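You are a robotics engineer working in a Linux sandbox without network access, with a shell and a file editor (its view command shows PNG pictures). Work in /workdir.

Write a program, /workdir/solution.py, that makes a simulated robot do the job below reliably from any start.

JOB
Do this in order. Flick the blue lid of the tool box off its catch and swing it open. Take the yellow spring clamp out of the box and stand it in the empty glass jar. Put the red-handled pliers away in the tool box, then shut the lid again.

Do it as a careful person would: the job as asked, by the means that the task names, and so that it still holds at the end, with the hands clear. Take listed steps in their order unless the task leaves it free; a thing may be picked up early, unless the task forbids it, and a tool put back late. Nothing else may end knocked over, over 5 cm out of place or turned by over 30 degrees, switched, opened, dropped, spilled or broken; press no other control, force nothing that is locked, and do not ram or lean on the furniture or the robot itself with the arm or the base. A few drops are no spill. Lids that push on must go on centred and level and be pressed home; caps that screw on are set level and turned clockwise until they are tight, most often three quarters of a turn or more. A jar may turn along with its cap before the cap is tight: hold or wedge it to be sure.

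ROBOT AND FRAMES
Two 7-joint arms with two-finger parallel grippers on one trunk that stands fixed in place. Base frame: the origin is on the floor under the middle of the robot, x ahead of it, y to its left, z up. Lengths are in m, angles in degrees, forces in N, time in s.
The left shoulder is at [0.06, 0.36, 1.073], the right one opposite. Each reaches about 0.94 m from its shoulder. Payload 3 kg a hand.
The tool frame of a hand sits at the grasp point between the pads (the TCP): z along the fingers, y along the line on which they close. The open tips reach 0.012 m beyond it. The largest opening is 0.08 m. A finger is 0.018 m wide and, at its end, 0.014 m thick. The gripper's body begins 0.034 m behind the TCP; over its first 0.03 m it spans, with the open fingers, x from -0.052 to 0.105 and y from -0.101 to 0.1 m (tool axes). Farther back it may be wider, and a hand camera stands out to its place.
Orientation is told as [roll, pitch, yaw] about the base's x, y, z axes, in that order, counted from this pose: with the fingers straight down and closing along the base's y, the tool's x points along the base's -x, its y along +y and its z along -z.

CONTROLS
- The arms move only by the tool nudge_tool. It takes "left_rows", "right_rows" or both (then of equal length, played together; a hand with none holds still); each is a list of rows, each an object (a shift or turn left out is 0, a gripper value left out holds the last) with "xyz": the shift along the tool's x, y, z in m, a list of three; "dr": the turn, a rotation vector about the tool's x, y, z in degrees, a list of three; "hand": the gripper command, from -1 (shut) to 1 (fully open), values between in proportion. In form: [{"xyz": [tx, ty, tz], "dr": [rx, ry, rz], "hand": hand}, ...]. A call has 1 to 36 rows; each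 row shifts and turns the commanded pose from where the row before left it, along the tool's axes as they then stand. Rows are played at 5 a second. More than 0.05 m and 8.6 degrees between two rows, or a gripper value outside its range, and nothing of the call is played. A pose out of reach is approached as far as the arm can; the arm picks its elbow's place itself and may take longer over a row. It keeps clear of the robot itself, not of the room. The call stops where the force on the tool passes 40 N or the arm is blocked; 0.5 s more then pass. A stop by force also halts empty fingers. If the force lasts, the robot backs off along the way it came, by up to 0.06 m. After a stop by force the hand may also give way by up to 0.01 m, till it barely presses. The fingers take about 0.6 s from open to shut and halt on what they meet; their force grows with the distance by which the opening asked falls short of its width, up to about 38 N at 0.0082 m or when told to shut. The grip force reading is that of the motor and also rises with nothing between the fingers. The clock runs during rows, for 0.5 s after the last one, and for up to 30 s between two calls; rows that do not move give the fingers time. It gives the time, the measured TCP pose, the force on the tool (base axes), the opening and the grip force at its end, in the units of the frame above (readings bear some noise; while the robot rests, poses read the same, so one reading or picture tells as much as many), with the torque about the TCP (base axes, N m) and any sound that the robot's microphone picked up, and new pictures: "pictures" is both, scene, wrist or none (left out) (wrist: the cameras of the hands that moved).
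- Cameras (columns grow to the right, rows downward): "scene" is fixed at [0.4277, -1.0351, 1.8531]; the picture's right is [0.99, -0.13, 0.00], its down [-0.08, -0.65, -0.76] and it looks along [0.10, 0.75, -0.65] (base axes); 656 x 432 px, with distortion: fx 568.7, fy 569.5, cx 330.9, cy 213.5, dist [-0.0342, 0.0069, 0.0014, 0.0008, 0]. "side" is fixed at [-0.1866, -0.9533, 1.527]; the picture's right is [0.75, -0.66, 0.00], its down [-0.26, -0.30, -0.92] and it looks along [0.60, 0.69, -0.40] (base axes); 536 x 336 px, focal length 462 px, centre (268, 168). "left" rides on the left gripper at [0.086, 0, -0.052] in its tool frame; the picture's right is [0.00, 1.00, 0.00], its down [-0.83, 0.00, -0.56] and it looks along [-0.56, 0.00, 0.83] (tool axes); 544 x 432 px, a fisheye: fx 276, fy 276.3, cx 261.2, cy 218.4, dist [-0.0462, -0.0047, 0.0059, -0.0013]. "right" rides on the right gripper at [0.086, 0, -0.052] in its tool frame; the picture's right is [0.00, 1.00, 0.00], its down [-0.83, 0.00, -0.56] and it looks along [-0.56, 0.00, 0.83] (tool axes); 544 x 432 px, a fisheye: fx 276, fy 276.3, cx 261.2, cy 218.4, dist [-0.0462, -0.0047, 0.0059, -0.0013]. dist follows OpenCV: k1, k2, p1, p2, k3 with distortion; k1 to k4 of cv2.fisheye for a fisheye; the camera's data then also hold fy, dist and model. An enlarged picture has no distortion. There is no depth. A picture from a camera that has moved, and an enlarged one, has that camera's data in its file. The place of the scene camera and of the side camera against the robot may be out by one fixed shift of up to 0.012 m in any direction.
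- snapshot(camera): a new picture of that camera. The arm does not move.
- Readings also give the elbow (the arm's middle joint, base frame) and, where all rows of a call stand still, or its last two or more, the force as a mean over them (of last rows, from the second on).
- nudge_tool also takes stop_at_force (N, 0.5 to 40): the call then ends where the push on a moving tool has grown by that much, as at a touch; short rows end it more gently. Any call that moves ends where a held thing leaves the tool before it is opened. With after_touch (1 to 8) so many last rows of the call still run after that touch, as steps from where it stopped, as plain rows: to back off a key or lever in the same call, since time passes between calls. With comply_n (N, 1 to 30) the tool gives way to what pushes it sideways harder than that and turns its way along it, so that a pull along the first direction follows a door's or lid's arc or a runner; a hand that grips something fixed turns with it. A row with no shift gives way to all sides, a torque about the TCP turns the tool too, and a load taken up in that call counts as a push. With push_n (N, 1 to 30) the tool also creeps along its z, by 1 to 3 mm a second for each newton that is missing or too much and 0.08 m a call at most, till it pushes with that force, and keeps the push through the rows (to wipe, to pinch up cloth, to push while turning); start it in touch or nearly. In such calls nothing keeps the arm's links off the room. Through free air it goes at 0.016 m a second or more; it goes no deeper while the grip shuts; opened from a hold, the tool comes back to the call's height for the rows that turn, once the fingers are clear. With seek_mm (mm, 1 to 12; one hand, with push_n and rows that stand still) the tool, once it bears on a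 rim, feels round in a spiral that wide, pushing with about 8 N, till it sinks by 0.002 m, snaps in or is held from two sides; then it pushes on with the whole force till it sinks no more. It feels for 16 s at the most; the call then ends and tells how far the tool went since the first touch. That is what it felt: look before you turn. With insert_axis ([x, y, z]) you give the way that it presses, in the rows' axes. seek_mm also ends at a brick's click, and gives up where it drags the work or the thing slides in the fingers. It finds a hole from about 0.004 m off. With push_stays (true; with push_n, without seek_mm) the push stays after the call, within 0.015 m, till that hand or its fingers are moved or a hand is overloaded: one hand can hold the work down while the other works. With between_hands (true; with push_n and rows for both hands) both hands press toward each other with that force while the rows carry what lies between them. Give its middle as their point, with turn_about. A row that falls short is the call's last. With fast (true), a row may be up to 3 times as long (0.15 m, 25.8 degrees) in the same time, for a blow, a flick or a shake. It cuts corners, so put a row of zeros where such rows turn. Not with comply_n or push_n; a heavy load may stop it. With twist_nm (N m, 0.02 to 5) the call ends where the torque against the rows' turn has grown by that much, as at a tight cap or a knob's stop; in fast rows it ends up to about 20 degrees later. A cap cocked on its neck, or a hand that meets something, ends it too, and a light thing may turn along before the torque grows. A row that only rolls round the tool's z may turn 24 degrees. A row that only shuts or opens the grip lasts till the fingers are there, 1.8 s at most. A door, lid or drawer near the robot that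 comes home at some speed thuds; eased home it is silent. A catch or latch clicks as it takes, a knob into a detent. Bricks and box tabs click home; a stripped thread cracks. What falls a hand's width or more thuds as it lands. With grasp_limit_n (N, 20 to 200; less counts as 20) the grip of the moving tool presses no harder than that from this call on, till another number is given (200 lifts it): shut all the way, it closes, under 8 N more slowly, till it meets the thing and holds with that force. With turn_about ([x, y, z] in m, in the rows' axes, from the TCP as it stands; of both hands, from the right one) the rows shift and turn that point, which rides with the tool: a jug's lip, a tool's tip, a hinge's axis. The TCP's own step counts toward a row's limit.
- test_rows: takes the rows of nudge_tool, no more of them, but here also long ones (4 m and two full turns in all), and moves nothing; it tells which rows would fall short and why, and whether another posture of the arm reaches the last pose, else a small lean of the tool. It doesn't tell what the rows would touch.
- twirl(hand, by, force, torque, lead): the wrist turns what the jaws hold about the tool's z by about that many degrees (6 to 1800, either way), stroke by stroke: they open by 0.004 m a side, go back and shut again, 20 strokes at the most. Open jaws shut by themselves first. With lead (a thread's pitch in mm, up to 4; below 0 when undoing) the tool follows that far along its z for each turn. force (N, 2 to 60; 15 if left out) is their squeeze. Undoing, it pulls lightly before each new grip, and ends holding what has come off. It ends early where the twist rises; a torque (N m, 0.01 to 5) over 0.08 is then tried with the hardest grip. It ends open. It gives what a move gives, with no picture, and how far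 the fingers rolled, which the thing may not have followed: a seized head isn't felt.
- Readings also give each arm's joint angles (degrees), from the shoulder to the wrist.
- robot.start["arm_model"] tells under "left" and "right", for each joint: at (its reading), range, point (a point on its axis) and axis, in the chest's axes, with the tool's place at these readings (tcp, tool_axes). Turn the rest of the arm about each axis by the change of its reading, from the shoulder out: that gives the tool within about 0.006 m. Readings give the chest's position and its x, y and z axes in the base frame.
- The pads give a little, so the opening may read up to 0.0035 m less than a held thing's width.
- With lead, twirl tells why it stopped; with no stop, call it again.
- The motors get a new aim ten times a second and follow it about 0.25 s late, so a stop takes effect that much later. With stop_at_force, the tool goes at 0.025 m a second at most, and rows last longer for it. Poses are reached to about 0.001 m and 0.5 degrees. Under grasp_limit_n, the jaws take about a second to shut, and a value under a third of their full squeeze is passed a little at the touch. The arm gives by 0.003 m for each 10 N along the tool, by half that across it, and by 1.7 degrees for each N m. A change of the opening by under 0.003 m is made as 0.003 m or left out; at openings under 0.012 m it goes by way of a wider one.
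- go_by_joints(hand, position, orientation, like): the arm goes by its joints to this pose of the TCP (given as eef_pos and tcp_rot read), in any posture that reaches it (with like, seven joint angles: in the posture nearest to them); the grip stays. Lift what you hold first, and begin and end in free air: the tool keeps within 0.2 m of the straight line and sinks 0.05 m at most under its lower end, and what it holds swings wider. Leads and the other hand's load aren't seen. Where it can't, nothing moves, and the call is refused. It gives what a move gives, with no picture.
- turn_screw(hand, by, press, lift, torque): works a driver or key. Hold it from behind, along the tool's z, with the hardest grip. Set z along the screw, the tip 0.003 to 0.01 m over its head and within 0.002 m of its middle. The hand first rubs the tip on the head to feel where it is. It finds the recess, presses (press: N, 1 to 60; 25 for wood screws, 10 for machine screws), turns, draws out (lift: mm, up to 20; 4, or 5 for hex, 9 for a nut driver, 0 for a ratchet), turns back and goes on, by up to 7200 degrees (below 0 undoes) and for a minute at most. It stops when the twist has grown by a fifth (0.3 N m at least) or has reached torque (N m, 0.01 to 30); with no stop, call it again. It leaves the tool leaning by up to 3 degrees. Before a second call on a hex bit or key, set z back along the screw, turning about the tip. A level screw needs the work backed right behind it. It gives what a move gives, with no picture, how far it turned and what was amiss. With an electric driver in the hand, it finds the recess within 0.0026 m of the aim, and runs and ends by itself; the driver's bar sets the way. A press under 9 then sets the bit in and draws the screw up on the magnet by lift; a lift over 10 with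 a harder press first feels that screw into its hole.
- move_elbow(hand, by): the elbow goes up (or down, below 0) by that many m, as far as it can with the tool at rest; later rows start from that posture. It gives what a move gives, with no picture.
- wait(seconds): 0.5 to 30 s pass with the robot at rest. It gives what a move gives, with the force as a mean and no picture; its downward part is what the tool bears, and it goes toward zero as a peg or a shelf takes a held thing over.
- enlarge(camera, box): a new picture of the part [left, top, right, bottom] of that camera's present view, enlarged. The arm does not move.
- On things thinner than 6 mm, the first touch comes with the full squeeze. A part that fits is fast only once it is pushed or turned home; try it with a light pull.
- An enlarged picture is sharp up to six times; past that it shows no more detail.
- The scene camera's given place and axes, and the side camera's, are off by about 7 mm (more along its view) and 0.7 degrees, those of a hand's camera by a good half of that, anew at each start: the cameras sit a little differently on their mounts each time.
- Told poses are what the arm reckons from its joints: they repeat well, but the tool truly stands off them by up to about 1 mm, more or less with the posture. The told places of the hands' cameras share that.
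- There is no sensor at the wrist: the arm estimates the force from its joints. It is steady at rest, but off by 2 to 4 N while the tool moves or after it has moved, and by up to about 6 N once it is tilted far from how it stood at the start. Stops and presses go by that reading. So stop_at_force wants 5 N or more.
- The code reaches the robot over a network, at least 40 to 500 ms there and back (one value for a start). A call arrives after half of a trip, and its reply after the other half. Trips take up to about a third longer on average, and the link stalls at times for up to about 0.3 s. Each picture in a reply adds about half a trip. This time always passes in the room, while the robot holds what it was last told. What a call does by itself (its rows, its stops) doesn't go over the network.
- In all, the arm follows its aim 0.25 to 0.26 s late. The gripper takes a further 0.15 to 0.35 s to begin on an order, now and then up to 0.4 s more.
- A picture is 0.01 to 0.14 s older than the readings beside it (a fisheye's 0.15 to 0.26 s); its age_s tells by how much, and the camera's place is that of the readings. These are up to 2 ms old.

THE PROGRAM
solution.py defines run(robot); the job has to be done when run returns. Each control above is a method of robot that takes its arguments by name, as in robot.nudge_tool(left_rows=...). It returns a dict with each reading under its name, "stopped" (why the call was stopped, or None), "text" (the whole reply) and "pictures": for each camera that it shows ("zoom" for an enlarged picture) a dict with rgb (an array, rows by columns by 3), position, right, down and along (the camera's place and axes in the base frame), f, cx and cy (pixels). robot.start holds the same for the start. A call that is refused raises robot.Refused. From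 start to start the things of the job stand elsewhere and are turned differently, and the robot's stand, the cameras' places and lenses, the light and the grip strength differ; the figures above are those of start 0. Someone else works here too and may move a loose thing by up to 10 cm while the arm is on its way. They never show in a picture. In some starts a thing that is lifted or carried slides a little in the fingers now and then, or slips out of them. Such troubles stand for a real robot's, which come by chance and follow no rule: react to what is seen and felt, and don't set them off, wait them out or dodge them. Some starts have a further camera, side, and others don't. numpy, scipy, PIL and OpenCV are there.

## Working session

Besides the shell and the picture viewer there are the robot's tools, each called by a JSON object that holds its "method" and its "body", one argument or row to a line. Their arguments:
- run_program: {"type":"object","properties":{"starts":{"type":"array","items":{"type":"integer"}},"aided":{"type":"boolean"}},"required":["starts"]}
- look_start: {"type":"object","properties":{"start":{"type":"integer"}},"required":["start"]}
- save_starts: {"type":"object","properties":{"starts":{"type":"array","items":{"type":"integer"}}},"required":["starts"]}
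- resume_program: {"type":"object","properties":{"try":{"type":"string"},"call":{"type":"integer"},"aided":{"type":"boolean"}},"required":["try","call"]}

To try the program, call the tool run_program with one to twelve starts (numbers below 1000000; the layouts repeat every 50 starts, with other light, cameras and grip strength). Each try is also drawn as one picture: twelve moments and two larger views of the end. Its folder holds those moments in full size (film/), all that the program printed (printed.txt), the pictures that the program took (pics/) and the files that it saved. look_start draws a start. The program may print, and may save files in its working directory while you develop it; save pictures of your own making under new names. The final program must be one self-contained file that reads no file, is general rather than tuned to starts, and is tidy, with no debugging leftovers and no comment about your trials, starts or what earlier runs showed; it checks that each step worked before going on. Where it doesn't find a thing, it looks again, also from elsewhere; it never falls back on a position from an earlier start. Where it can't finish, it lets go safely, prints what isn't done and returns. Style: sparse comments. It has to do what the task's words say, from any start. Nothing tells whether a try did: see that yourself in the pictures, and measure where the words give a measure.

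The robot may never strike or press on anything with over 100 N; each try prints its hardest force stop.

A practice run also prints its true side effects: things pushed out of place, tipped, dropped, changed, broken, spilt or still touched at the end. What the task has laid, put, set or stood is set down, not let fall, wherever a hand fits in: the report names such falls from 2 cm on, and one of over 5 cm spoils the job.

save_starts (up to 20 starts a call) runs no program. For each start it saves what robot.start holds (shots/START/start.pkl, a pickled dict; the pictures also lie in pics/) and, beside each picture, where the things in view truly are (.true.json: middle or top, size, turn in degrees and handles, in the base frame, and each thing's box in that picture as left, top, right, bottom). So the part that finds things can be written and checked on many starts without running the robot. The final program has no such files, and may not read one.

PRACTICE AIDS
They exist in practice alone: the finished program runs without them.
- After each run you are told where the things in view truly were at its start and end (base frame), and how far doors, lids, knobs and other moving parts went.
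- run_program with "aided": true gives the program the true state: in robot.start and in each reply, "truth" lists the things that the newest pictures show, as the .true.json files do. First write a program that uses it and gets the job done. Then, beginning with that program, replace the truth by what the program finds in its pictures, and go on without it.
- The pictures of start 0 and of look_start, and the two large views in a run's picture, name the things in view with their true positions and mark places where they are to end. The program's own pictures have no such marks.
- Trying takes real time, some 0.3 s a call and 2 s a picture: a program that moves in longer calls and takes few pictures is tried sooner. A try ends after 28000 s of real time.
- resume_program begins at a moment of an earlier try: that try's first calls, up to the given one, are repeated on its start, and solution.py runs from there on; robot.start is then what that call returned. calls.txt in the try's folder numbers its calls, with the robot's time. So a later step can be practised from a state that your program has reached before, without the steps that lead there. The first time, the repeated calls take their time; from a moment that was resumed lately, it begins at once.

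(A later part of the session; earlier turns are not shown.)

```bash
cd /workdir && cat src/60_job.py
```

```text
# ---------------------------------------------------------------- the job

FACING = np.array([[0.0, 0.0, 1.0], [0.0, -1.0, 0.0], [1.0, 0.0, 0.0]])
FLIPPED = np.diag([1.0, -1.0, -1.0])
AJAR, HALF_OPEN = 2.2, 60.0
LID_ROOM = -0.014
AT_LID = {"touch": ("box",), "skip": ("lid",)}
# The hand's pitch with the lid shut and with it open, and how little each pair is liked.
PITCHES = {(shut, wide): abs(shut) / 10 + abs(wide - 47) / 25 for shut in (0, -15, -28) for wide in (16, 31, 47, 63)}
# Lifted by its handles, the clamp sags to about this angle.
CLAMP_SAG = 25.0
# Set down at such a slant, a tool swivels flat between the pads.
SLANTS = (0, -10, 10, -20, 20)
# Places along the counter to look down from; 0 is over the box.
STATIONS = (-0.38, -0.52, -0.26, 0.0, 0.38, 0.26, 0.5)


def hand_pose(thing, seat):
    """The hand's pose that brings a thing, seated so in it, to the pose given."""
    axes = thing[1] @ seat[1].T
    return thing[0] - axes @ seat[0], axes


def tips_below(lean):
    return 0.012 * np.cos(np.radians(lean)) + 0.009 * abs(np.sin(np.radians(lean)))


def same_place(a, b):
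    return np.linalg.norm(a[:2] - b[:2]) < 0.008 and abs(wrap(a[2] - b[2])) < 5


def spots_on(where, xs, ys):
    return place(where, lattice(np.arange(*xs, 0.004), np.arange(*ys, 0.004), [0]))[:, :2]


class Job:
    def __init__(self, robot):
        self.robot = robot
        readings = dict(robot.start)
        self.hands = [Hand(robot, readings, side) for side in HANDS]
        self.planner = Planner(self.hands)
        self.room = self.box = self.home = self.jar = None
        self.lid = 0.0
        self.clamp_taken = self.pliers_laid = False
        self.look_first = {CLAMP: 0.0, PLIERS: 0.38}
        self.pushes_made, self.grasps_made = [], []

    # -- moving about

    def holder(self):
        return next((hand for hand in self.hands if hand.held), None)

    def reach(self, ways, hand=None, **options):
        """Brings a hand to the start of the best of the ways, with the other arm out of the way."""
        hand = hand or self.holder() or self.planner.best_hand(ways, **options)
        for other in self.hands:
            if other is not hand:
                self.park(other)
        hand.parked = False
        way = self.planner.bring(hand, ways, **options)
        if "opening" in options:
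            hand.set_opening(options["opening"])
        return hand, way

    def park(self, hand):
        if hand.parked:
            return
        side = 1 if hand.side == "left" else -1
        ways = [Way([(spot, rot("z", yaw) @ FINGERS_DOWN)], -8 * np.linalg.norm(spot[:2] - self.box[:2]))
                for spot in lattice([0.34, 0.42, 0.5], side * np.array([0.2, 0.3, 0.4]), [1.2, 1.33])
                for yaw in (-45, 0, 45)]
        self.planner.bring(hand, ways)
        hand.parked = True

    # -- looking

    def note_room(self, where):
        self.room = np.array(where)
        for name, blocks in (("counter", COUNTER), ("furniture", FURNITURE)):
            self.planner.put(name, blocks, pose_at(where, np.zeros(3), np.eye(3)))

    def note_box(self, where, lid):
        self.box, self.lid = np.array(where), lid
        self.planner.put("box", BOX_WALLS, pose_at(where, np.zeros(3), np.eye(3)))
        self.planner.put("lid", LID, pose_at(where, HINGE, rot("y", lid)))

    def note_jar(self, spot, blocks=JAR):
        self.jar = spot
        self.planner.put("jar", blocks, pose_at([*spot, self.room[2]], np.zeros(3), np.eye(3)))

    def counter_spots(self):
        spots = spots_on(self.room, (-0.19, 0.14), (-0.76, 0.76))
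        return spots[(np.abs(local(self.box, at_height(spots, 0))[:, :2]) > [0.108, 0.2]).any(1)]

    def see_box(self, hand, *looks):
        """Takes the box's place from a new picture; each look is a set of edges with a lid angle."""
        view = hand.look()
        for reach, (edges, lid) in itertools.product((0.028, 0.11), looks):
            where, angle, agree = fit_box(view, self.box, lid, edges, reach)
            if agree > 0.42:
                self.note_box(where, angle)
                return view
        raise Trouble("the tool box does not look as it should")

    def see_jar(self, view):
        spots = self.counter_spots()
        spots = spots[self.planner.distances(at_height(spots, 0.85), ("box", "furniture")) > 0.03]
        if self.jar is not None:
            spots = spots[np.linalg.norm(spots - self.jar, axis=1) < 0.16]
        spot, match = find_jar(view, spots, 0.004)
        return spot if match > 0.03 else None

    def see_tool(self, view, tool, floor, yaw=None):
        spots = spots_on(self.box, (-0.095, 0.095), (-0.19, 0.19)) if floor == BOX_FLOOR else self.counter_spots()
        steep = unit(view.position - at_height(spots, floor))[:, 2] > 0.3
        where, match = find_lying(view, tool, floor, spots[steep], yaw)
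        if match < 0.5 or local(self.room, [*where[:2], 0])[0] < COUNTER[0][0]:
            return None, 0.0
        return where, match

    def see_held(self, hand):
        view = hand.look()
        if hand.held is PLIERS and hand.sees_edge_on():
            return view
        seat, match = find_held(view, hand.held, hand.pose(), hand.seat)
        if match > 0.35:
            seat, match = fit_held(view, hand.held, hand.pose(), (seat, hand.seat))
        if match < 0.35:
            name = hand.held.name
            hand.move(shifted(hand.aim, 0.03 * UP))
            self.lay_on_counter(hand)
            raise Trouble(f"the {name} sat askew in the fingers")
        hand.seat = seat
        return view

    def look_into_box(self, hand=None):
        ways = [Way([pose_at(self.box, [-0.005, 0, z], rot("y", -lean) @ FINGERS_DOWN)], lean / 20 + 10 * abs(z - 1.06))
                for z in (1.04, 1.06, 1.09) for lean in (0, 15)]
        hand, _ = self.reach(ways, hand)
        return self.see_box(hand, (FROM_ABOVE, WIDE_OPEN))

    def look_at_counter(self, y):
        """A picture of this station along the counter, or None if no hand gets there."""
        ways = []
        for x, yaw, lean in itertools.product((-0.12, -0.06), span(90, 45), (0, 20, 40)):
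            pointing = pose_at(self.room, [x, y, TABLE_Z], rot("z", yaw) @ rot("y", -lean) @ FINGERS_DOWN)
            ways.append(Way([backed(pointing, 0.3)], abs(yaw) / 60 + lean / 30))
        try:
            return self.reach(ways)[0].look()
        except OutOfReach:
            return None

    def locate_jar(self):
        self.jar = None
        self.planner.put("jar", JAR_UNSEEN, pose_at(self.room, np.zeros(3), np.eye(3)))
        for view in filter(None, map(self.look_at_counter, filter(None, STATIONS))):
            spot = self.see_jar(view)
            if spot is not None:
                return self.note_jar(spot)
        raise Trouble("the jar cannot be found")

    def locate(self, tool, hand=None):
        """Where the tool lies, and on which floor; a doubtful sighting has to wait for a better one."""
        first = self.look_first[tool] if abs(self.look_first[tool]) > 0.2 else 0.0
        where, match, floor = None, 0.0, None
        for y in sorted(STATIONS, key=lambda station: abs(station - first)):
            view = self.look_at_counter(y) if y else self.look_into_box(hand)
            floors = () if view is None else (TABLE_Z,) if y else (BOX_FLOOR, TABLE_Z)
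            sightings = [(*self.see_tool(view, tool, z), z) for z in floors]
            where, match, floor = max([(where, match, floor), *sightings], key=lambda sighting: sighting[1])
            if match > 0.68:
                break
        if where is None:
            raise Trouble(f"the {tool.name} cannot be found")
        self.look_first[tool] = local(self.room, [*where[:2], 0])[1]
        return where, floor

    def survey(self):
        for turn in (0, 35, -70, 35):
            for hand in self.hands if turn else ():
                hand.move((hand.aim[0], rot("z", turn) @ hand.aim[1]))
            views = [hand.look() for hand in self.hands]
            where, match = find_shut_box(views)
            if match > 0.3:
                break
        else:
            raise Trouble("the tool box is not in sight")
        self.note_room(where)
        self.note_box(where, 0.0)
        spot = self.see_jar(views[0])
        if spot is None:
            self.locate_jar()
        else:
            self.note_jar(spot)

    # -- the lid

    def facing(self, x, z, pitch=0.0):
        return pose_at(self.box, [x, 0, z], rot("y", pitch) @ FACING)

    def front_pose(self):
        return self.facing(-0.19, 0.965)

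    def flick_poses(self):
        return [self.facing(-0.135, 0.885), self.facing(-0.114, 0.885), self.facing(-0.112, 0.975)]

    def tab_pose(self, angle, pitches, off=0.0, where=None):
        """The pose that pinches the tab by its ends with the lid at this angle, or stands so far off it."""
        axes = rot("y", pitches[0] + (pitches[1] - pitches[0]) * angle / WIDE_OPEN) @ FACING
        point = on_lid(TAB - [off, 0, 0], angle) - axes @ [-0.0055, 0, 0.008]
        return pose_at(self.box if where is None else where, point, axes)

    def over_lid_pose(self, pitches):
        return shifted(self.tab_pose(WIDE_OPEN, pitches, 0.025), rot("z", self.box[2]) @ [-0.055, 0, 0])

    def swing_poses(self, start, end, pitches, low_place, high_place):
        """The tab's arc; the box is slid from one place to the other while the lid is low."""
        slide = high_place - low_place
        return [self.tab_pose(angle, pitches, where=low_place + slide * np.clip((angle - 3) / 9, 0, 1))
                for angle in np.linspace(start, end, 36)]

    def roomy_place(self):
        """Where the box has to stand for its lid to open without meeting what is behind it."""
        pull = min(0.0, LID_ROOM - local(self.room, [*self.box[:2], 0])[0])
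        return np.append(place(self.box, [pull, 0, 0])[:2], self.box[2])

    def home_place(self):
        return self.box + np.append(np.clip(self.home[:2] - self.box[:2], -0.03, 0.03), 0)

    def opening_poses(self, pitches):
        return self.swing_poses(AJAR, WIDE_OPEN - 1, pitches, self.box, self.roomy_place())

    def closing_poses(self, pitches):
        return self.swing_poses(self.lid, 3, pitches, self.home_place(), self.box)

    def see_front(self, hand):
        self.see_box(hand, (FROM_FRONT, 1.0), (FROM_ABOVE, WIDE_OPEN))

    def latched(self, hand):
        return self.lid < hand.shut_lid_angle + AJAR / 2

    def face_box(self, to_open=False):
        """Looks at the catch from in front; if to open it, from a posture that will do for flick and swing."""
        for _ in range(3):
            before, flick = self.box, [self.front_pose(), *self.flick_poses()]
            if to_open:
                ways = [Way(flick + self.opening_poses(pitches), cost) for pitches, cost in PITCHES.items()]
                ways.append(Way(flick, 8.0))
            else:
                ways = [Way(flick[:1])] + [Way([self.facing(-0.165, 0.955, pitch)], 1.0) for pitch in (0, -15, -28)]
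            hand, _ = self.reach(ways, opening=0.0, **AT_LID)
            self.see_front(hand)
            if np.linalg.norm(self.box[:2] - before[:2]) < 0.03:
                break
        return hand

    def flick(self, hand, stroke):
        before, under, above = self.flick_poses()
        hand.move(before, step=0.02)
        hand.move(under, step=0.005)
        with hand.leaving_by(self.facing(-0.146, 0.93), self.front_pose()):
            rise = under[1].T @ (above[0] - under[0])
            count = round(np.linalg.norm(rise) / stroke)
            hand.aim = above
            hand.play([{"xyz": (rise / count).tolist()}] * count, fast=True)
            hand.follow([self.facing(-0.1145, 0.958), self.facing(-0.116, 0.93)], step=0.005, stop_at_force=15)
        self.see_front(hand)

    @contextmanager
    def pinching_tab(self, hand, angle, pitches):
        hand.move(self.tab_pose(angle, pitches, 0.025))
        try:
            hand.feel(self.tab_pose(angle, pitches), 10)
            if not 0.066 < hand.grip(0.0) < 0.074:
                raise Trouble("the fingers missed the lid's tab")
            yield
        finally:
            hand.grip(FULL_OPENING)
            hand.follow([shifted(hand.aim, 0.025 * unit(hand.aim[0] - place(self.box, HINGE)))], step=0.01)

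    def raise_lid(self):
        ways = [Way([self.tab_pose(AJAR, pitches, 0.045), *self.opening_poses(pitches), self.over_lid_pose(pitches)],
                    cost, pitches) for pitches, cost in PITCHES.items()]
        hand, way = self.reach(ways, opening=FULL_OPENING, **AT_LID)
        self.see_box(hand, (FROM_FRONT, AJAR))
        with self.pinching_tab(hand, AJAR, way.note):
            hand.check(hand.follow(self.opening_poses(way.note), step=0.02))
            self.note_box(self.roomy_place(), WIDE_OPEN)
        hand.move(self.over_lid_pose(way.note))
        self.see_box(hand, (OVER_OPEN_LID, WIDE_OPEN))

    def open_lid(self):
        self.note_box(self.box, 0.0)
        hand = self.face_box(to_open=True)
        if self.home is None:
            self.home = self.box
            self.lid = hand.shut_lid_angle = np.clip(self.lid, -0.6, 0.6)
            if np.linalg.norm(self.box[:2] - self.room[:2]) < 0.03:
                self.note_room(self.box)
        for stroke in (0.045, 0.09, 0.09):
            if self.latched(hand):
                self.flick(hand, stroke)
        if self.latched(hand):
            raise Trouble("the lid stays on its catch")
        if self.lid < HALF_OPEN:
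            self.raise_lid()

    def lower_lid(self):
        ways = [Way([self.over_lid_pose(pitches), *self.closing_poses(pitches)], cost, pitches)
                for pitches, cost in PITCHES.items()]
        hand, way = self.reach(ways, opening=FULL_OPENING, **AT_LID)
        self.see_box(hand, (OVER_OPEN_LID, WIDE_OPEN))
        with self.pinching_tab(hand, self.lid, way.note):
            hand.check(hand.follow(self.closing_poses(way.note), step=0.02))
            self.note_box(self.home_place(), AJAR)
            for angle in (1.5, 0.5, -0.5, -1.3, -2.1):
                if hand.heard("click") or hand.follow([self.tab_pose(angle, way.note)], step=0.002):
                    break
            hand.follow([self.tab_pose(0.5, way.note)], step=0.002)

    def press_lid(self):
        ways = [Way([self.facing(-0.07, z, pitch) for z in (1.06, 0.99)], (90 - pitch) / 30)
                for pitch in (45, 60, 75, 90)]
        hand, way = self.reach(ways, opening=0.0, touch=("lid",))
        with hand.leaving_by(way.poses[0]):
            hand.follow(way.poses[1:], step=0.003, stop_at_force=35)

    def shut_lid(self):
        try:
            if self.lid > HALF_OPEN:
                self.lower_lid()
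            else:
                self.press_lid()
        finally:
            self.note_box(self.box, AJAR)
            hand = self.face_box()
        if not self.latched(hand):
            raise Trouble("the lid has not latched")

    # -- taking and leaving things
< truncated lines 341-344 >
... -36, -28, 28, 36, 44))]
        ways = []
        for side, (skew, lean), more in itertools.product(sides, slants, (0, 15)):
            flat = rot("z", where[2] + skew)
            axes, raised = (flat @ rot("y", angle) @ rot("z", side) @ FLIPPED
                            for angle in (lean, lean + np.copysign(more, lean)))
            grasp = np.array([*where[:2], floor + max(tips_below(lean), tool.thickness / 2 + 0.004) + 0.0005]), axes
            hanging = rot("z", where[2]) @ rot("y", CLAMP_SAG if tool is CLAMP else 0)
            seat = axes.T @ UP * (floor + tool.thickness / 2 - grasp[0][2]), axes.T @ hanging
            # The clamp's handles flare: the fingers come down where it is narrower and slide back.
            landing = shifted(grasp, flat[:, 0] * (0.007 if tool is CLAMP else 0.0))
            low_camera = max(0.035 - (axes @ CAMERA_PLACE)[2], 0.0)
            cost = (abs(lean) + 2 * abs(skew) + more / 3) / 6 + (side != sides[-1]) + 200 * low_camera
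            ways.append(Way([backed((grasp[0], raised), 0.14), shifted(grasp, 0.05 * UP), landing, grasp], cost, seat))
        return ways

    def free_spots(self, tool):
        """Places on the counter with room round them, each with how little it is liked."""
        for x, y in itertools.product((-0.11, -0.05), (-0.6, -0.46, -0.32, 0.35, 0.42)):
            spot = place(self.room, [x, y, TABLE_Z])
            room = self.planner.distances(spot, ("jar",))
            if room > 0.085:
                yield spot[:2], 20 * (tool is CLAMP and y > 0) + 4 * (y < 0) + 4 * (room < 0.12) + (x < -0.1)

    def push_ways(self, tool, where, floor):
        """Ways to slide a tool toward free room with the shut fingers."""
        middle = place(where, [0.03 if tool is CLAMP else 0, 0, 0])[:2]
        spots = [self.box[:2]] if floor == BOX_FLOOR else [spot for spot, _ in self.free_spots(tool)]
        straight = min(at_height(spots - middle, 0), key=np.linalg.norm)
        along = rot("z", self.room[2])[:, 1]
        routes = [(straight, 0), ((straight @ along) * along, 1), (straight / 3, 4)]
        ways = []
        for push, (shift, detour) in itertools.product(tool.pushes, routes):
            x, y, heading, cost = push
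            askew = 0 if heading is None else abs(wrap(np.degrees(np.arctan2(shift[1], shift[0])) - where[2] - heading))
            if askew > 65 or np.linalg.norm(shift) < 0.008:
                continue
            shift = unit(shift) * min(np.linalg.norm(shift) + 0.01, 0.11)
            cost += detour + askew / 30 + 2 * self.pushes_made.count(push)
            for yaw, lean in itertools.product(range(0, 360, 18), span(48, 12)):
                axes = rot("z", self.room[2] + yaw) @ rot("y", lean) @ FINGERS_DOWN
                start = place(where, [x, y, floor + tips_below(lean) + 0.002]), axes
                end = shifted(start, shift)
                ways.append(Way([backed(start, 0.16), backed(start, 0.12), shifted(start, 0.035 * UP), start, end,
                                 shifted(end, 0.035 * UP), backed(end, 0.14)], cost + abs(lean) / 10, push))
        return ways

    def hover(self, tool, where, floor, ways_to, hand, opening):
        """Comes down over the tool in two stages, following it if it has been moved."""
        for _ in range(5):
            chosen, way = self.reach(ways_to(where), hand, opening=opening)
            planned, (where, _) = where, self.see_tool(chosen.look(), tool, floor)
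            if where is None:
                raise Trouble(f"the {tool.name} went out of sight")
            if same_place(planned, where):
                chosen.move(carried(way.poses[1], planned, where))
                close, match = self.see_tool(chosen.look(), tool, floor, where[2])
                if close is not None and same_place(where, close):
                    way.poses = [carried(pose, planned, close if match > 0.7 else where) for pose in way.poses]
                    return chosen, way
                chosen.move(way.poses[0])
        raise Trouble(f"the {tool.name} would not stay put")

    def take(self, tool, where, floor, hand):
        hand, way = self.hover(tool, where, floor, lambda seen: self.grasp_ways(tool, seen, floor), hand, FULL_OPENING)
        top, low, landing, grasp = way.poses
        with hand.leaving_by(low, top):
            hand.move(shifted(landing, 0.028 * UP), step=0.015)
            if hand.feel(landing, 12) > 0.005:
                raise Trouble(f"the fingers landed on the {tool.name}")
            if tool is CLAMP:
                hand.follow([grasp], step=0.003)
            self.grasps_made.append(tool)
            choosy = self.grasps_made.count(tool) <= 3
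            least, good, most = tool.widths
            if not (least < hand.grip(*tool.closing) < (good if choosy else most) and hand.grips_something()):
                hand.release(FULL_OPENING)
                raise Trouble(f"the fingers closed badly on the {tool.name}")
            hand.held, hand.seat = tool, way.note
        self.see_held(hand)
        if choosy and hand.bite() < 0.012:
            self.lay_down(hand, Way([top, low, grasp]))
            raise Trouble(f"the {tool.name} slid toward the fingertips")
        return hand

    def push_aside(self, tool, where, floor):
        hand, way = self.hover(tool, where, floor, lambda seen: self.push_ways(tool, seen, floor), None, 0.0)
        self.pushes_made.append(way.note)
        above, start, end, *out = way.poses[2:]
        hand.move(above, step=0.015)
        on_top = hand.feel(start, 6) > 0.004
        force = {"push_n": 6, "insert_axis": (-UP @ start[1]).tolist()} if on_top else {"stop_at_force": 15}
        hand.follow([shifted(hand.aim, end[0] - start[0])], step=0.005, **force)
        hand.aim = hand.pose()
        hand.move(*(shifted(pose, (hand.aim[0] - end[0]) * [1, 1, 0]) for pose in out), step=0.015)

    def pick_up(self, tool, hand=None):
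        """Finds the tool and takes it, first making room round it if need be; None for pliers that are put away."""
        for _ in range(4):
            where, floor = self.locate(tool, hand)
            put_away = tool is PLIERS and floor == BOX_FLOOR
            if put_away and self.pliers_laid:
                return None
            try:
                return self.take(tool, where, floor, hand)
            except OutOfReach:
                if put_away:
                    return None
                self.push_aside(tool, where, floor)
        raise Trouble(f"no hand fits round the {tool.name}")

    def lay_down(self, hand, way):
        top, *by, down = way.poses
        with hand.leaving_by(*by, top):
            left = hand.feel(shifted(down, -0.003 * UP), 9, by)
            hand.check(None)
            if left > 0.02:
                raise Trouble(f"the {hand.held.name} met something on the way down")
            hand.release(hand.opening() + 0.016)

    def lay_on_counter(self, hand):
        ways = []
        for (spot, cost), yaw, slant in itertools.product(self.free_spots(hand.held), range(0, 360, 30), SLANTS):
            lying = np.append(spot, TABLE_Z + hand.held.thickness / 2), rot("z", self.room[2] + yaw) @ rot("y", slant)
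            down = hand_pose(lying, hand.seat)
            ways.append(Way([shifted(down, 0.14 * UP), down], cost + abs(slant) / 3))
        way = self.reach(ways, hand)[1]
        self.look_first[hand.held] = local(self.room, way.poses[1][0])[1]
        self.lay_down(hand, way)

    # -- the clamp

    def over_jar(self, seat, heading, tip_z):
        axes = rot("z", heading) @ STANDING
        return hand_pose((np.array([*self.jar, tip_z]) - axes @ CLAMP_TIP, axes), seat)

    def jar_ways(self, seat):
        ways = []
        for heading, side in itertools.product(self.room[2] + span(120, 15), (-1, 1)):
            watch = pose_at([*self.jar, heading], [0.0, 0.125 * side, 1.1], rot("y", -25) @ FINGERS_DOWN)
            down = [self.over_jar(seat, heading, z) for z in (JAR_RIM + 0.02, JAR_FLOOR + 0.008)]
            ways.append(Way([watch, *down, shifted(down[1], rot("z", heading) @ [-0.05, 0, 0])], 0, heading))
        return ways

    def clamp_stands(self):
        ways = [Way([pose_at([*self.jar, heading], [-0.07, 0, 1.03], rot("y", -55) @ FINGERS_DOWN)])
                for heading in self.room[2] + span(60, 15)]
        return standing_match(self.reach(ways)[0].look(), self.jar) > 0.2

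    def take_clamp(self):
        hand = self.planner.best_hand(self.jar_ways((np.zeros(3), rot("y", -CLAMP_SAG) @ FLIPPED)), skip=("jar",))
        self.pick_up(CLAMP, hand)
        self.clamp_taken = True
        hand.check(hand.follow([shifted(hand.aim, (1.08 - hand.aim[0][2]) * UP)], step=0.02))
        hand.aim = hand.pose()
        return hand

    def dip(self, hand, heading):
        """Lowers the pads into the mouth; False if the clamp or the jar is not where it should be."""
        def at(height):
            return self.over_jar(hand.seat, heading, JAR_RIM + height)

        hand.move(at(0.025), step=0.02, turn=5)
        if jar_has_moved(self.see_held(hand), self.jar):
            return False
        hand.move(at(0.01))
        left = hand.feel(at(-0.008), 8)
        hand.check(None)
        return left < 0.004 and not jar_has_moved(self.see_held(hand), self.jar) and apart(hand.aim, at(-0.008)) < 0.012

    def aim_at_jar(self, hand):
        """Brings the clamp's pads into the jar's mouth; gives the hand's heading."""
        for _ in range(6):
            heading = self.reach(self.jar_ways(hand.seat), hand, skip=("jar",))[1].note
            before, spot = self.jar, self.see_jar(self.see_held(hand))
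            if spot is None:
                self.locate_jar()
                continue
            self.note_jar(spot)
            if np.linalg.norm(spot - before) < 0.02:
                if self.dip(hand, heading):
                    return heading
                hand.move(shifted(hand.aim, 0.05 * UP))
        raise Trouble("the clamp cannot be lined up with the jar")

    def stand_clamp(self, hand, heading):
        above, mouth, through, deep = (self.over_jar(hand.seat, heading, z)
                                       for z in (JAR_RIM + 0.02, JAR_RIM - 0.012, 0.86, JAR_FLOOR + 0.011))
        left = hand.feel(through, 8, by=[mouth])
        hand.check(None)
        if left > 0.008:
            hand.move(above, step=0.01)
            raise Trouble("the clamp does not go into the jar")
        # Its handles are wider than the mouth: squeezed, and then taken higher, they let it down till it bears.
        hand.grip(0.0)
        hand.feel(deep, 8)
        hand.release(FULL_OPENING)
        with hand.leaving_by(shifted(deep, rot("z", heading) @ [-0.055, 0, 0.014])):
            for _ in range(3):
                hand.follow([shifted(deep, 0.018 * UP)], step=0.006)
                hand.grip(0.0)
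                left = hand.feel(shifted(deep, -0.001 * UP), 7)
                hand.release(FULL_OPENING)
                if left > 0.0025:
                    break
        self.note_jar(self.jar, JAR + CLAMP_IN_JAR)
        with hand.leaving_by(shifted(hand.aim, 0.12 * UP)):
            if standing_match(hand.look(), self.jar) < 0.2:
                raise Trouble("the clamp does not stand in the jar")

    def move_clamp(self):
        if self.jar is None:
            self.locate_jar()
        hand = self.holder()
        if hand is None and self.clamp_taken and self.clamp_stands():
            return self.note_jar(self.jar, JAR + CLAMP_IN_JAR)
        hand = hand or self.take_clamp()
        self.stand_clamp(hand, self.aim_at_jar(hand))

    # -- the pliers

    def stowing_ways(self, seat):
        """The hand fits the box only when turned well across it."""
        ways = []
        turns = [turn + half for turn in (-50, -42, -34, 34, 42, 50) for half in (0, 180)]
        for turn, x, slant in itertools.product(turns, span(0.028, 0.004), SLANTS):
            lying = pose_at(self.box, [x, 0, BOX_FLOOR + PLIERS.thickness / 2], rot("z", turn) @ rot("y", slant))
            down = hand_pose(lying, seat)
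            ways.append(Way([shifted(down, 0.19 * UP), down], abs(slant) / 3))
        return ways

    def stowing_hand(self):
        """The hand that has to take the pliers, if only one reaches into the box."""
        options = self.planner.rank(self.stowing_ways((np.zeros(3), FLIPPED)), self.hands, skip=("other arm",))
        able = {hand for _, hand, _ in options}
        return able.pop() if len(able) == 1 else None

    def aim_at_box(self, hand):
        """Brings the pliers over their place in the box; None if they have to be taken another way first."""
        if hand.sees_edge_on():
            return None
        self.look_into_box(hand)
        for _ in range(3):
            try:
                way = self.reach(self.stowing_ways(hand.seat), hand, margin=0.005)[1]
            except OutOfReach:
                break
            before = hand.seat
            self.see_held(hand)
            if hand.sees_edge_on():
                break
            if apart(before, hand.seat) < 0.016:
                return way
        return None

    def stow_pliers(self):
        for _ in range(3):
            hand = self.holder() or self.pick_up(PLIERS, self.stowing_hand())
            if hand is None:
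                return
            way = self.aim_at_box(hand)
            if way is None:
                self.lay_on_counter(hand)
                continue
            self.lay_down(hand, way)
            self.pliers_laid = True
            if self.see_tool(hand.look(), PLIERS, BOX_FLOOR)[0] is not None:
                return
        raise Trouble("the pliers cannot be brought into the box")

    # -- ending

    def let_go(self):
        hand = self.holder()
        with suppress(Trouble):
            if hand:
                self.lay_on_counter(hand)
        with suppress(Trouble):
            if hand and hand.held:
                hand.feel(shifted(hand.aim, (TABLE_Z + 0.012 - hand.aim[0][2]) * UP), 8)
                hand.release(FULL_OPENING)
                hand.follow([backed(hand.aim, 0.12)], step=0.015, stop_at_force=15)

    def stand_clear(self):
        for hand in self.hands if self.box is not None else ():
            with suppress(Trouble):
                self.park(hand)


def attempt(name, step):
    for _ in range(8):
        try:
            step()
            return True
        except Trouble as trouble:
            print(f"Trying to {name}: {trouble}.")
    return False


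def run(robot):
    job = Job(robot)
    steps = [("find the tool box and the jar", job.survey), ("open the lid", job.open_lid),
             ("stand the clamp in the jar", job.move_clamp), ("put the pliers in the box", job.stow_pliers),
             ("shut the lid", job.shut_lid)]
    while steps and attempt(*steps[0]):
        steps.pop(0)
    job.let_go()
    job.stand_clear()
    print("Not done: " + ", ".join(name for name, _ in steps) + "." if steps else "Done.")
```

{"method": "run_program", "body": {
  "starts": [243,218,206,228,226,225]
}}

```text
start 243: the program ran to its end; ended at 375 s after 167 calls; force stops 0; side effects: none; picture: runs/048_start243/film.png
truly, at the start (base frame, m): tool box lid middle [0.515, -0.445, 0.987], turned to -0.0 degrees (shut 0.0, open 105.0); preserving jar middle [0.125, -0.807, 0.876], turned -148.0 degrees; pliers middle [0.87, -0.046, 0.828], turned -176.0 degrees; cheese safe right door middle [0.749, 0.128, 1.3], turned to 0.0 degrees (shut 0.0, open 95.0); cheese safe left door middle [0.538, 0.339, 1.3], turned to 0.0 degrees (shut 0.0, open 95.0)
truly, at the end (base frame, m): tool box lid middle [0.515, -0.446, 0.987], turned to -0.0 degrees (shut 0.0, open 105.0); spring clamp middle [0.132, -0.827, 0.905], turned -52.0 degrees; preserving jar middle [0.125, -0.807, 0.876], turned -148.0 degrees; pliers middle [0.527, -0.452, 0.832], turned 86.0 degrees; cheese safe left door middle [0.538, 0.339, 1.3], turned to 0.0 degrees (shut 0.0, open 95.0); cheese safe right door middle [0.749, 0.128, 1.3], turned to 0.0 degrees (shut 0.0, open 95.0); tool box middle [0.516, -0.447, 0.882], turned -135.0 degrees
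truly, parts that move: tool box lid turns from 0 (shut) to 105 (open) degrees: -0 at the start, -0 to 105 on the way, -0 at the end; cheese safe right door turns from 0 (shut) to 95 (open) degrees: 0 at the start, 0 to 0 on the way, 0 at the end; cheese safe left door turns from 0 (shut) to 95 (open) degrees: 0 at the start, 0 to 0 on the way, 0 at the end; left hot plate heat dial turns from 210 (shut) to 0 (open) degrees: 210 at the start, 210 to 210 on the way, 210 at the end; right hot plate heat dial turns from 210 (shut) to 0 (open) degrees: 210 at the start, 210 to 210 on the way, 210 at the end; raisins tin lid turns from 0 (shut) to 105 (open) degrees: -0 at the start, -0 to -0 on the way, -0 at the end; vanilla tin lid turns from 0 (shut) to 105 (open) degrees: -0 at the start, -0 to -0 on the way, -0 at the end; poppy tin lid turns from 0 (shut) to 105 (open) degrees: -0 at the start, -0 to -0 on the way, -0 at the end
[10] Trying to open the lid: it found no way there; nothing moved.
[76] Trying to put the pliers in the box: the fingers closed badly on the pliers.
[90] Trying to put the pliers in the box: the fingers closed badly on the pliers.
[104] Trying to put the pliers in the box: the fingers closed badly on the pliers.
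[166] Done.

start 218: the program ran to its end; ended at 262 s after 116 calls; force stops 0; side effects: none; picture: runs/048_start218/film.png
truly, at the start (base frame, m): tool box lid middle [0.629, 0.0, 0.987], turned to -0.0 degrees (shut 0.0, open 105.0); preserving jar middle [0.614, -0.291, 0.876], turned 82.0 degrees; pliers middle [0.584, 0.522, 0.828], turned -146.0 degrees; cheese safe right door middle [0.389, 0.57, 1.3], turned to 0.0 degrees (shut 0.0, open 95.0)
truly, at the end (base frame, m): tool box lid middle [0.63, -0.001, 0.987], turned to -0.0 degrees (shut 0.0, open 105.0); spring clamp middle [0.629, -0.307, 0.905], turned -55.0 degrees; preserving jar middle [0.614, -0.292, 0.876], turned 83.0 degrees; pliers middle [0.633, -0.012, 0.832], turned 34.0 degrees; cheese safe right door middle [0.389, 0.57, 1.3], turned to 0.0 degrees (shut 0.0, open 95.0)
truly, parts that move: tool box lid turns from 0 (shut) to 105 (open) degrees: -0 at the start, -0 to 105 on the way, -0 at the end; cheese safe right door turns from 0 (shut) to 95 (open) degrees: 0 at the start, 0 to 0 on the way, 0 at the end; slow cooker heat dial turns from 210 (shut) to 0 (open) degrees: 210 at the start, 210 to 210 on the way, 210 at the end; jam table spoon drawer slides from 0 (shut) to 352 (open) mm: 0 at the start, 0 to 0 on the way, 0 at the end; left hot plate heat dial turns from 210 (shut) to 0 (open) degrees: 210 at the start, 210 to 210 on the way, 210 at the end; jam table lid drawer slides from 0 (shut) to 352 (open) mm: 0 at the start, 0 to 0 on the way, 0 at the end; raisins tin lid turns from 0 (shut) to 105 (open) degrees: -0 at the start, -0 to -0 on the way, -0 at the end; vanilla tin lid turns from 0 (shut) to 105 (open) degrees: -0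 at the start, -0 to -0 on the way, -0 at the end
[73] Trying to put the pliers in the box: the fingers closed badly on the pliers.
[116] Done.

start 206: the program ran to its end; ended at 293 s after 136 calls; force stops 0; side effects: none; picture: runs/048_start206/film.png
truly, at the start (base frame, m): tool box lid middle [0.629, 0.0, 0.987], turned to -0.0 degrees (shut 0.0, open 105.0); preserving jar middle [0.589, -0.378, 0.876], turned -124.0 degrees; pliers middle [0.612, 0.408, 0.828], turned -72.0 degrees; cheese safe right door middle [0.389, 0.57, 1.3], turned to 0.0 degrees (shut 0.0, open 95.0)
truly, at the end (base frame, m): tool box lid middle [0.63, 0.001, 0.987], turned to -0.0 degrees (shut 0.0, open 105.0); spring clamp middle [0.604, -0.392, 0.904], turned -50.0 degrees; preserving jar middle [0.589, -0.378, 0.876], turned -124.0 degrees; pliers middle [0.626, -0.003, 0.832], turned -33.0 degrees; tool box top [0.631, 0.001, 0.824], turned -89.0 degrees; cheese safe right door middle [0.389, 0.57, 1.3], turned to 0.0 degrees (shut 0.0, open 95.0); cheese safe left door middle [0.091, 0.57, 1.3], turned to 0.0 degrees (shut 0.0, open 95.0); wheel of hard cheese middle [0.21, 0.69, 1.096], turned -180.0 degrees
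truly, parts that move: tool box lid turns from 0 (shut) to 105 (open) degrees: -0 at the start, -0 to 104.4 on the way, -0 at the end; cheese safe right door turns from 0 (shut) to 95 (open) degrees: 0 at the start, 0 to 0 on the way, 0 at the end; slow cooker heat dial turns from 210 (shut) to 0 (open) degrees: 210 at the start, 210 to 210 on the way, 210 at the end; jam table spoon drawer slides from 0 (shut) to 352 (open) mm: 0 at the start, 0 to 0 on the way, 0 at the end; left hot plate heat dial turns from 210 (shut) to 0 (open) degrees: 210 at the start, 210 to 210 on the way, 210 at the end; jam table lid drawer slides from 0 (shut) to 352 (open) mm: 0 at the start, 0 to 0 on the way, 0 at the end; raisins tin lid turns from 0 (shut) to 105 (open) degrees: -0 at the start, -0 to -0 on the way, -0 at the end; vanilla tin lid turns from 0 (shut) to 105 (open) degrees: -0 at the start, -0 to -0 on the way, -0 at the end
[71] Trying to put the pliers in the box: the fingers closed badly on the pliers.
[84] Trying to put the pliers in the box: the fingers closed badly on the pliers.
[95] Trying to put the pliers in the box: the fingers closed badly on the pliers.
[136] Done.

start 228: the program ran to its end; ended at 291 s after 138 calls; force stops 0; side effects: none; picture: runs/048_start228/film.png
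truly, at the start (base frame, m): tool box lid middle [0.729, 0.0, 0.987], turned to -0.0 degrees (shut 0.0, open 105.0); preserving jar middle [0.642, -0.432, 0.876], turned -63.0 degrees; pliers middle [0.643, 0.529, 0.828], turned -61.0 degrees; cheese safe right door middle [0.489, 0.57, 1.3], turned to 0.0 degrees (shut 0.0, open 95.0); cheese safe left door middle [0.191, 0.57, 1.3], turned to 0.0 degrees (shut 0.0, open 95.0)
truly, at the end (base frame, m): tool box lid middle [0.73, -0.001, 0.987], turned to -0.0 degrees (shut 0.0, open 105.0); spring clamp middle [0.652, -0.451, 0.904], turned -69.0 degrees; preserving jar middle [0.642, -0.433, 0.876], turned -63.0 degrees; pliers middle [0.737, -0.006, 0.832], turned 43.0 degrees; cheese safe right door middle [0.489, 0.57, 1.3], turned to 0.0 degrees (shut 0.0, open 95.0); cheese safe left door middle [0.191, 0.57, 1.3], turned to 0.0 degrees (shut 0.0, open 95.0)
truly, parts that move: tool box lid turns from 0 (shut) to 105 (open) degrees: -0 at the start, -0 to 105 on the way, -0 at the end; cheese safe right door turns from 0 (shut) to 95 (open) degrees: 0 at the start, 0 to 0 on the way, 0 at the end; cheese safe left door turns from 0 (shut) to 95 (open) degrees: 0 at the start, 0 to 0 on the way, 0 at the end; slow cooker heat dial turns from 210 (shut) to 0 (open) degrees: 210 at the start, 210 to 210 on the way, 210 at the end; jam table spoon drawer slides from 0 (shut) to 352 (open) mm: 0 at the start, 0 to 0 on the way, 0 at the end; left hot plate heat dial turns from 210 (shut) to 0 (open) degrees: 210 at the start, 210 to 210 on the way, 210 at the end; jam table lid drawer slides from 0 (shut) to 352 (open) mm: 0 at the start, 0 to 0 on the way, 0 at the end; raisins tin lid turns from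 0 (shut) to 105 (open) degrees: -0 at the start, -0 to -0 on the way, -0 at the end
[73] Trying to put the pliers in the box: the fingers closed badly on the pliers.
[84] Trying to put the pliers in the box: the fingers closed badly on the pliers.
[95] Trying to put the pliers in the box: the fingers closed badly on the pliers.
[138] Done.

start 226: the program ran to its end; ended at 310 s after 159 calls; force stops 0; side effects: none; picture: runs/048_start226/film.png
truly, at the start (base frame, m): tool box lid middle [0.629, 0.05, 0.987], turned to -0.0 degrees (shut 0.0, open 105.0); preserving jar middle [0.531, -0.332, 0.876], turned -17.0 degrees; pliers middle [0.581, 0.59, 0.828], turned 146.0 degrees; cheese safe right door middle [0.389, 0.62, 1.3], turned to 0.0 degrees (shut 0.0, open 95.0)
truly, at the end (base frame, m): tool box lid middle [0.628, 0.048, 0.987], turned to -0.0 degrees (shut 0.0, open 105.0); spring clamp middle [0.542, -0.347, 0.904], turned -65.0 degrees; preserving jar middle [0.524, -0.336, 0.876], turned -15.0 degrees; pliers middle [0.619, 0.048, 0.832], turned 137.0 degrees; cheese safe right door middle [0.389, 0.62, 1.3], turned to 0.0 degrees (shut 0.0, open 95.0)
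truly, parts that move: tool box lid turns from 0 (shut) to 105 (open) degrees: -0 at the start, -0 to 105 on the way, -0 at the end; cheese safe right door turns from 0 (shut) to 95 (open) degrees: 0 at the start, 0 to 0 on the way, 0 at the end; cheese safe left door turns from 0 (shut) to 95 (open) degrees: 0 at the start, 0 to 0 on the way, 0 at the end; jam table spoon drawer slides from 0 (shut) to 352 (open) mm: 0 at the start, 0 to 0 on the way, 0 at the end; left hot plate heat dial turns from 210 (shut) to 0 (open) degrees: 210 at the start, 210 to 210 on the way, 210 at the end; jam table lid drawer slides from 0 (shut) to 352 (open) mm: 0 at the start, 0 to 0 on the way, 0 at the end; raisins tin lid turns from 0 (shut) to 105 (open) degrees: -0 at the start, -0 to -0 on the way, -0 at the end; vanilla tin lid turns from 0 (shut) to 105 (open) degrees: -0 at the start, -0 to -0 on the way, -0 at the end
[70] Trying to put the pliers in the box: the fingers closed badly on the pliers.
[96] Trying to put the pliers in the box: the pliers slid toward the fingertips.
[115] Trying to put the pliers in the box: the pliers slipped out of the fingers.
[159] Done.

start 225: the program ran to its end; ended at 212 s after 109 calls; force stops 0; side effects: none; picture: runs/048_start225/film.png
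truly, at the start (base frame, m): tool box lid middle [0.679, 0.0, 0.987], turned to -0.0 degrees (shut 0.0, open 105.0); preserving jar middle [0.55, -0.485, 0.876], turned 1.0 degrees; pliers middle [0.614, 0.522, 0.828], turned 96.0 degrees; cheese safe right door middle [0.439, 0.57, 1.3], turned to 0.0 degrees (shut 0.0, open 95.0)
truly, at the end (base frame, m): tool box lid middle [0.68, -0.001, 0.987], turned to -0.0 degrees (shut 0.0, open 105.0); spring clamp middle [0.556, -0.505, 0.904], turned -52.0 degrees; preserving jar middle [0.55, -0.485, 0.876], turned 1.0 degrees; pliers middle [0.697, -0.003, 0.832], turned 43.0 degrees; tool box top [0.681, -0.001, 0.824], turned -90.0 degrees; cheese safe right door middle [0.439, 0.57, 1.3], turned to 0.0 degrees (shut 0.0, open 95.0); cheese safe left door middle [0.141, 0.57, 1.3], turned to 0.0 degrees (shut 0.0, open 95.0); wheel of hard cheese middle [0.26, 0.69, 1.096], turned 180.0 degrees
truly, parts that move: tool box lid turns from 0 (shut) to 105 (open) degrees: -0 at the start, -0 to 105 on the way, -0 at the end; cheese safe right door turns from 0 (shut) to 95 (open) degrees: 0 at the start, 0 to 0 on the way, 0 at the end; jam table spoon drawer slides from 0 (shut) to 352 (open) mm: 0 at the start, 0 to 0 on the way, 0 at the end; left hot plate heat dial turns from 210 (shut) to 0 (open) degrees: 210 at the start, 210 to 210 on the way, 210 at the end; jam table lid drawer slides from 0 (shut) to 352 (open) mm: 0 at the start, 0 to 0 on the way, 0 at the end; raisins tin lid turns from 0 (shut) to 105 (open) degrees: -0 at the start, -0 to -0 on the way, -0 at the end; vanilla tin lid turns from 0 (shut) to 105 (open) degrees: -0 at the start, -0 to -0 on the way, -0 at the end; poppy tin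 lid turns from 0 (shut) to 105 (open) degrees: -0 at the start, -0 to -0 on the way, -0 at the end
[109] Done.
```

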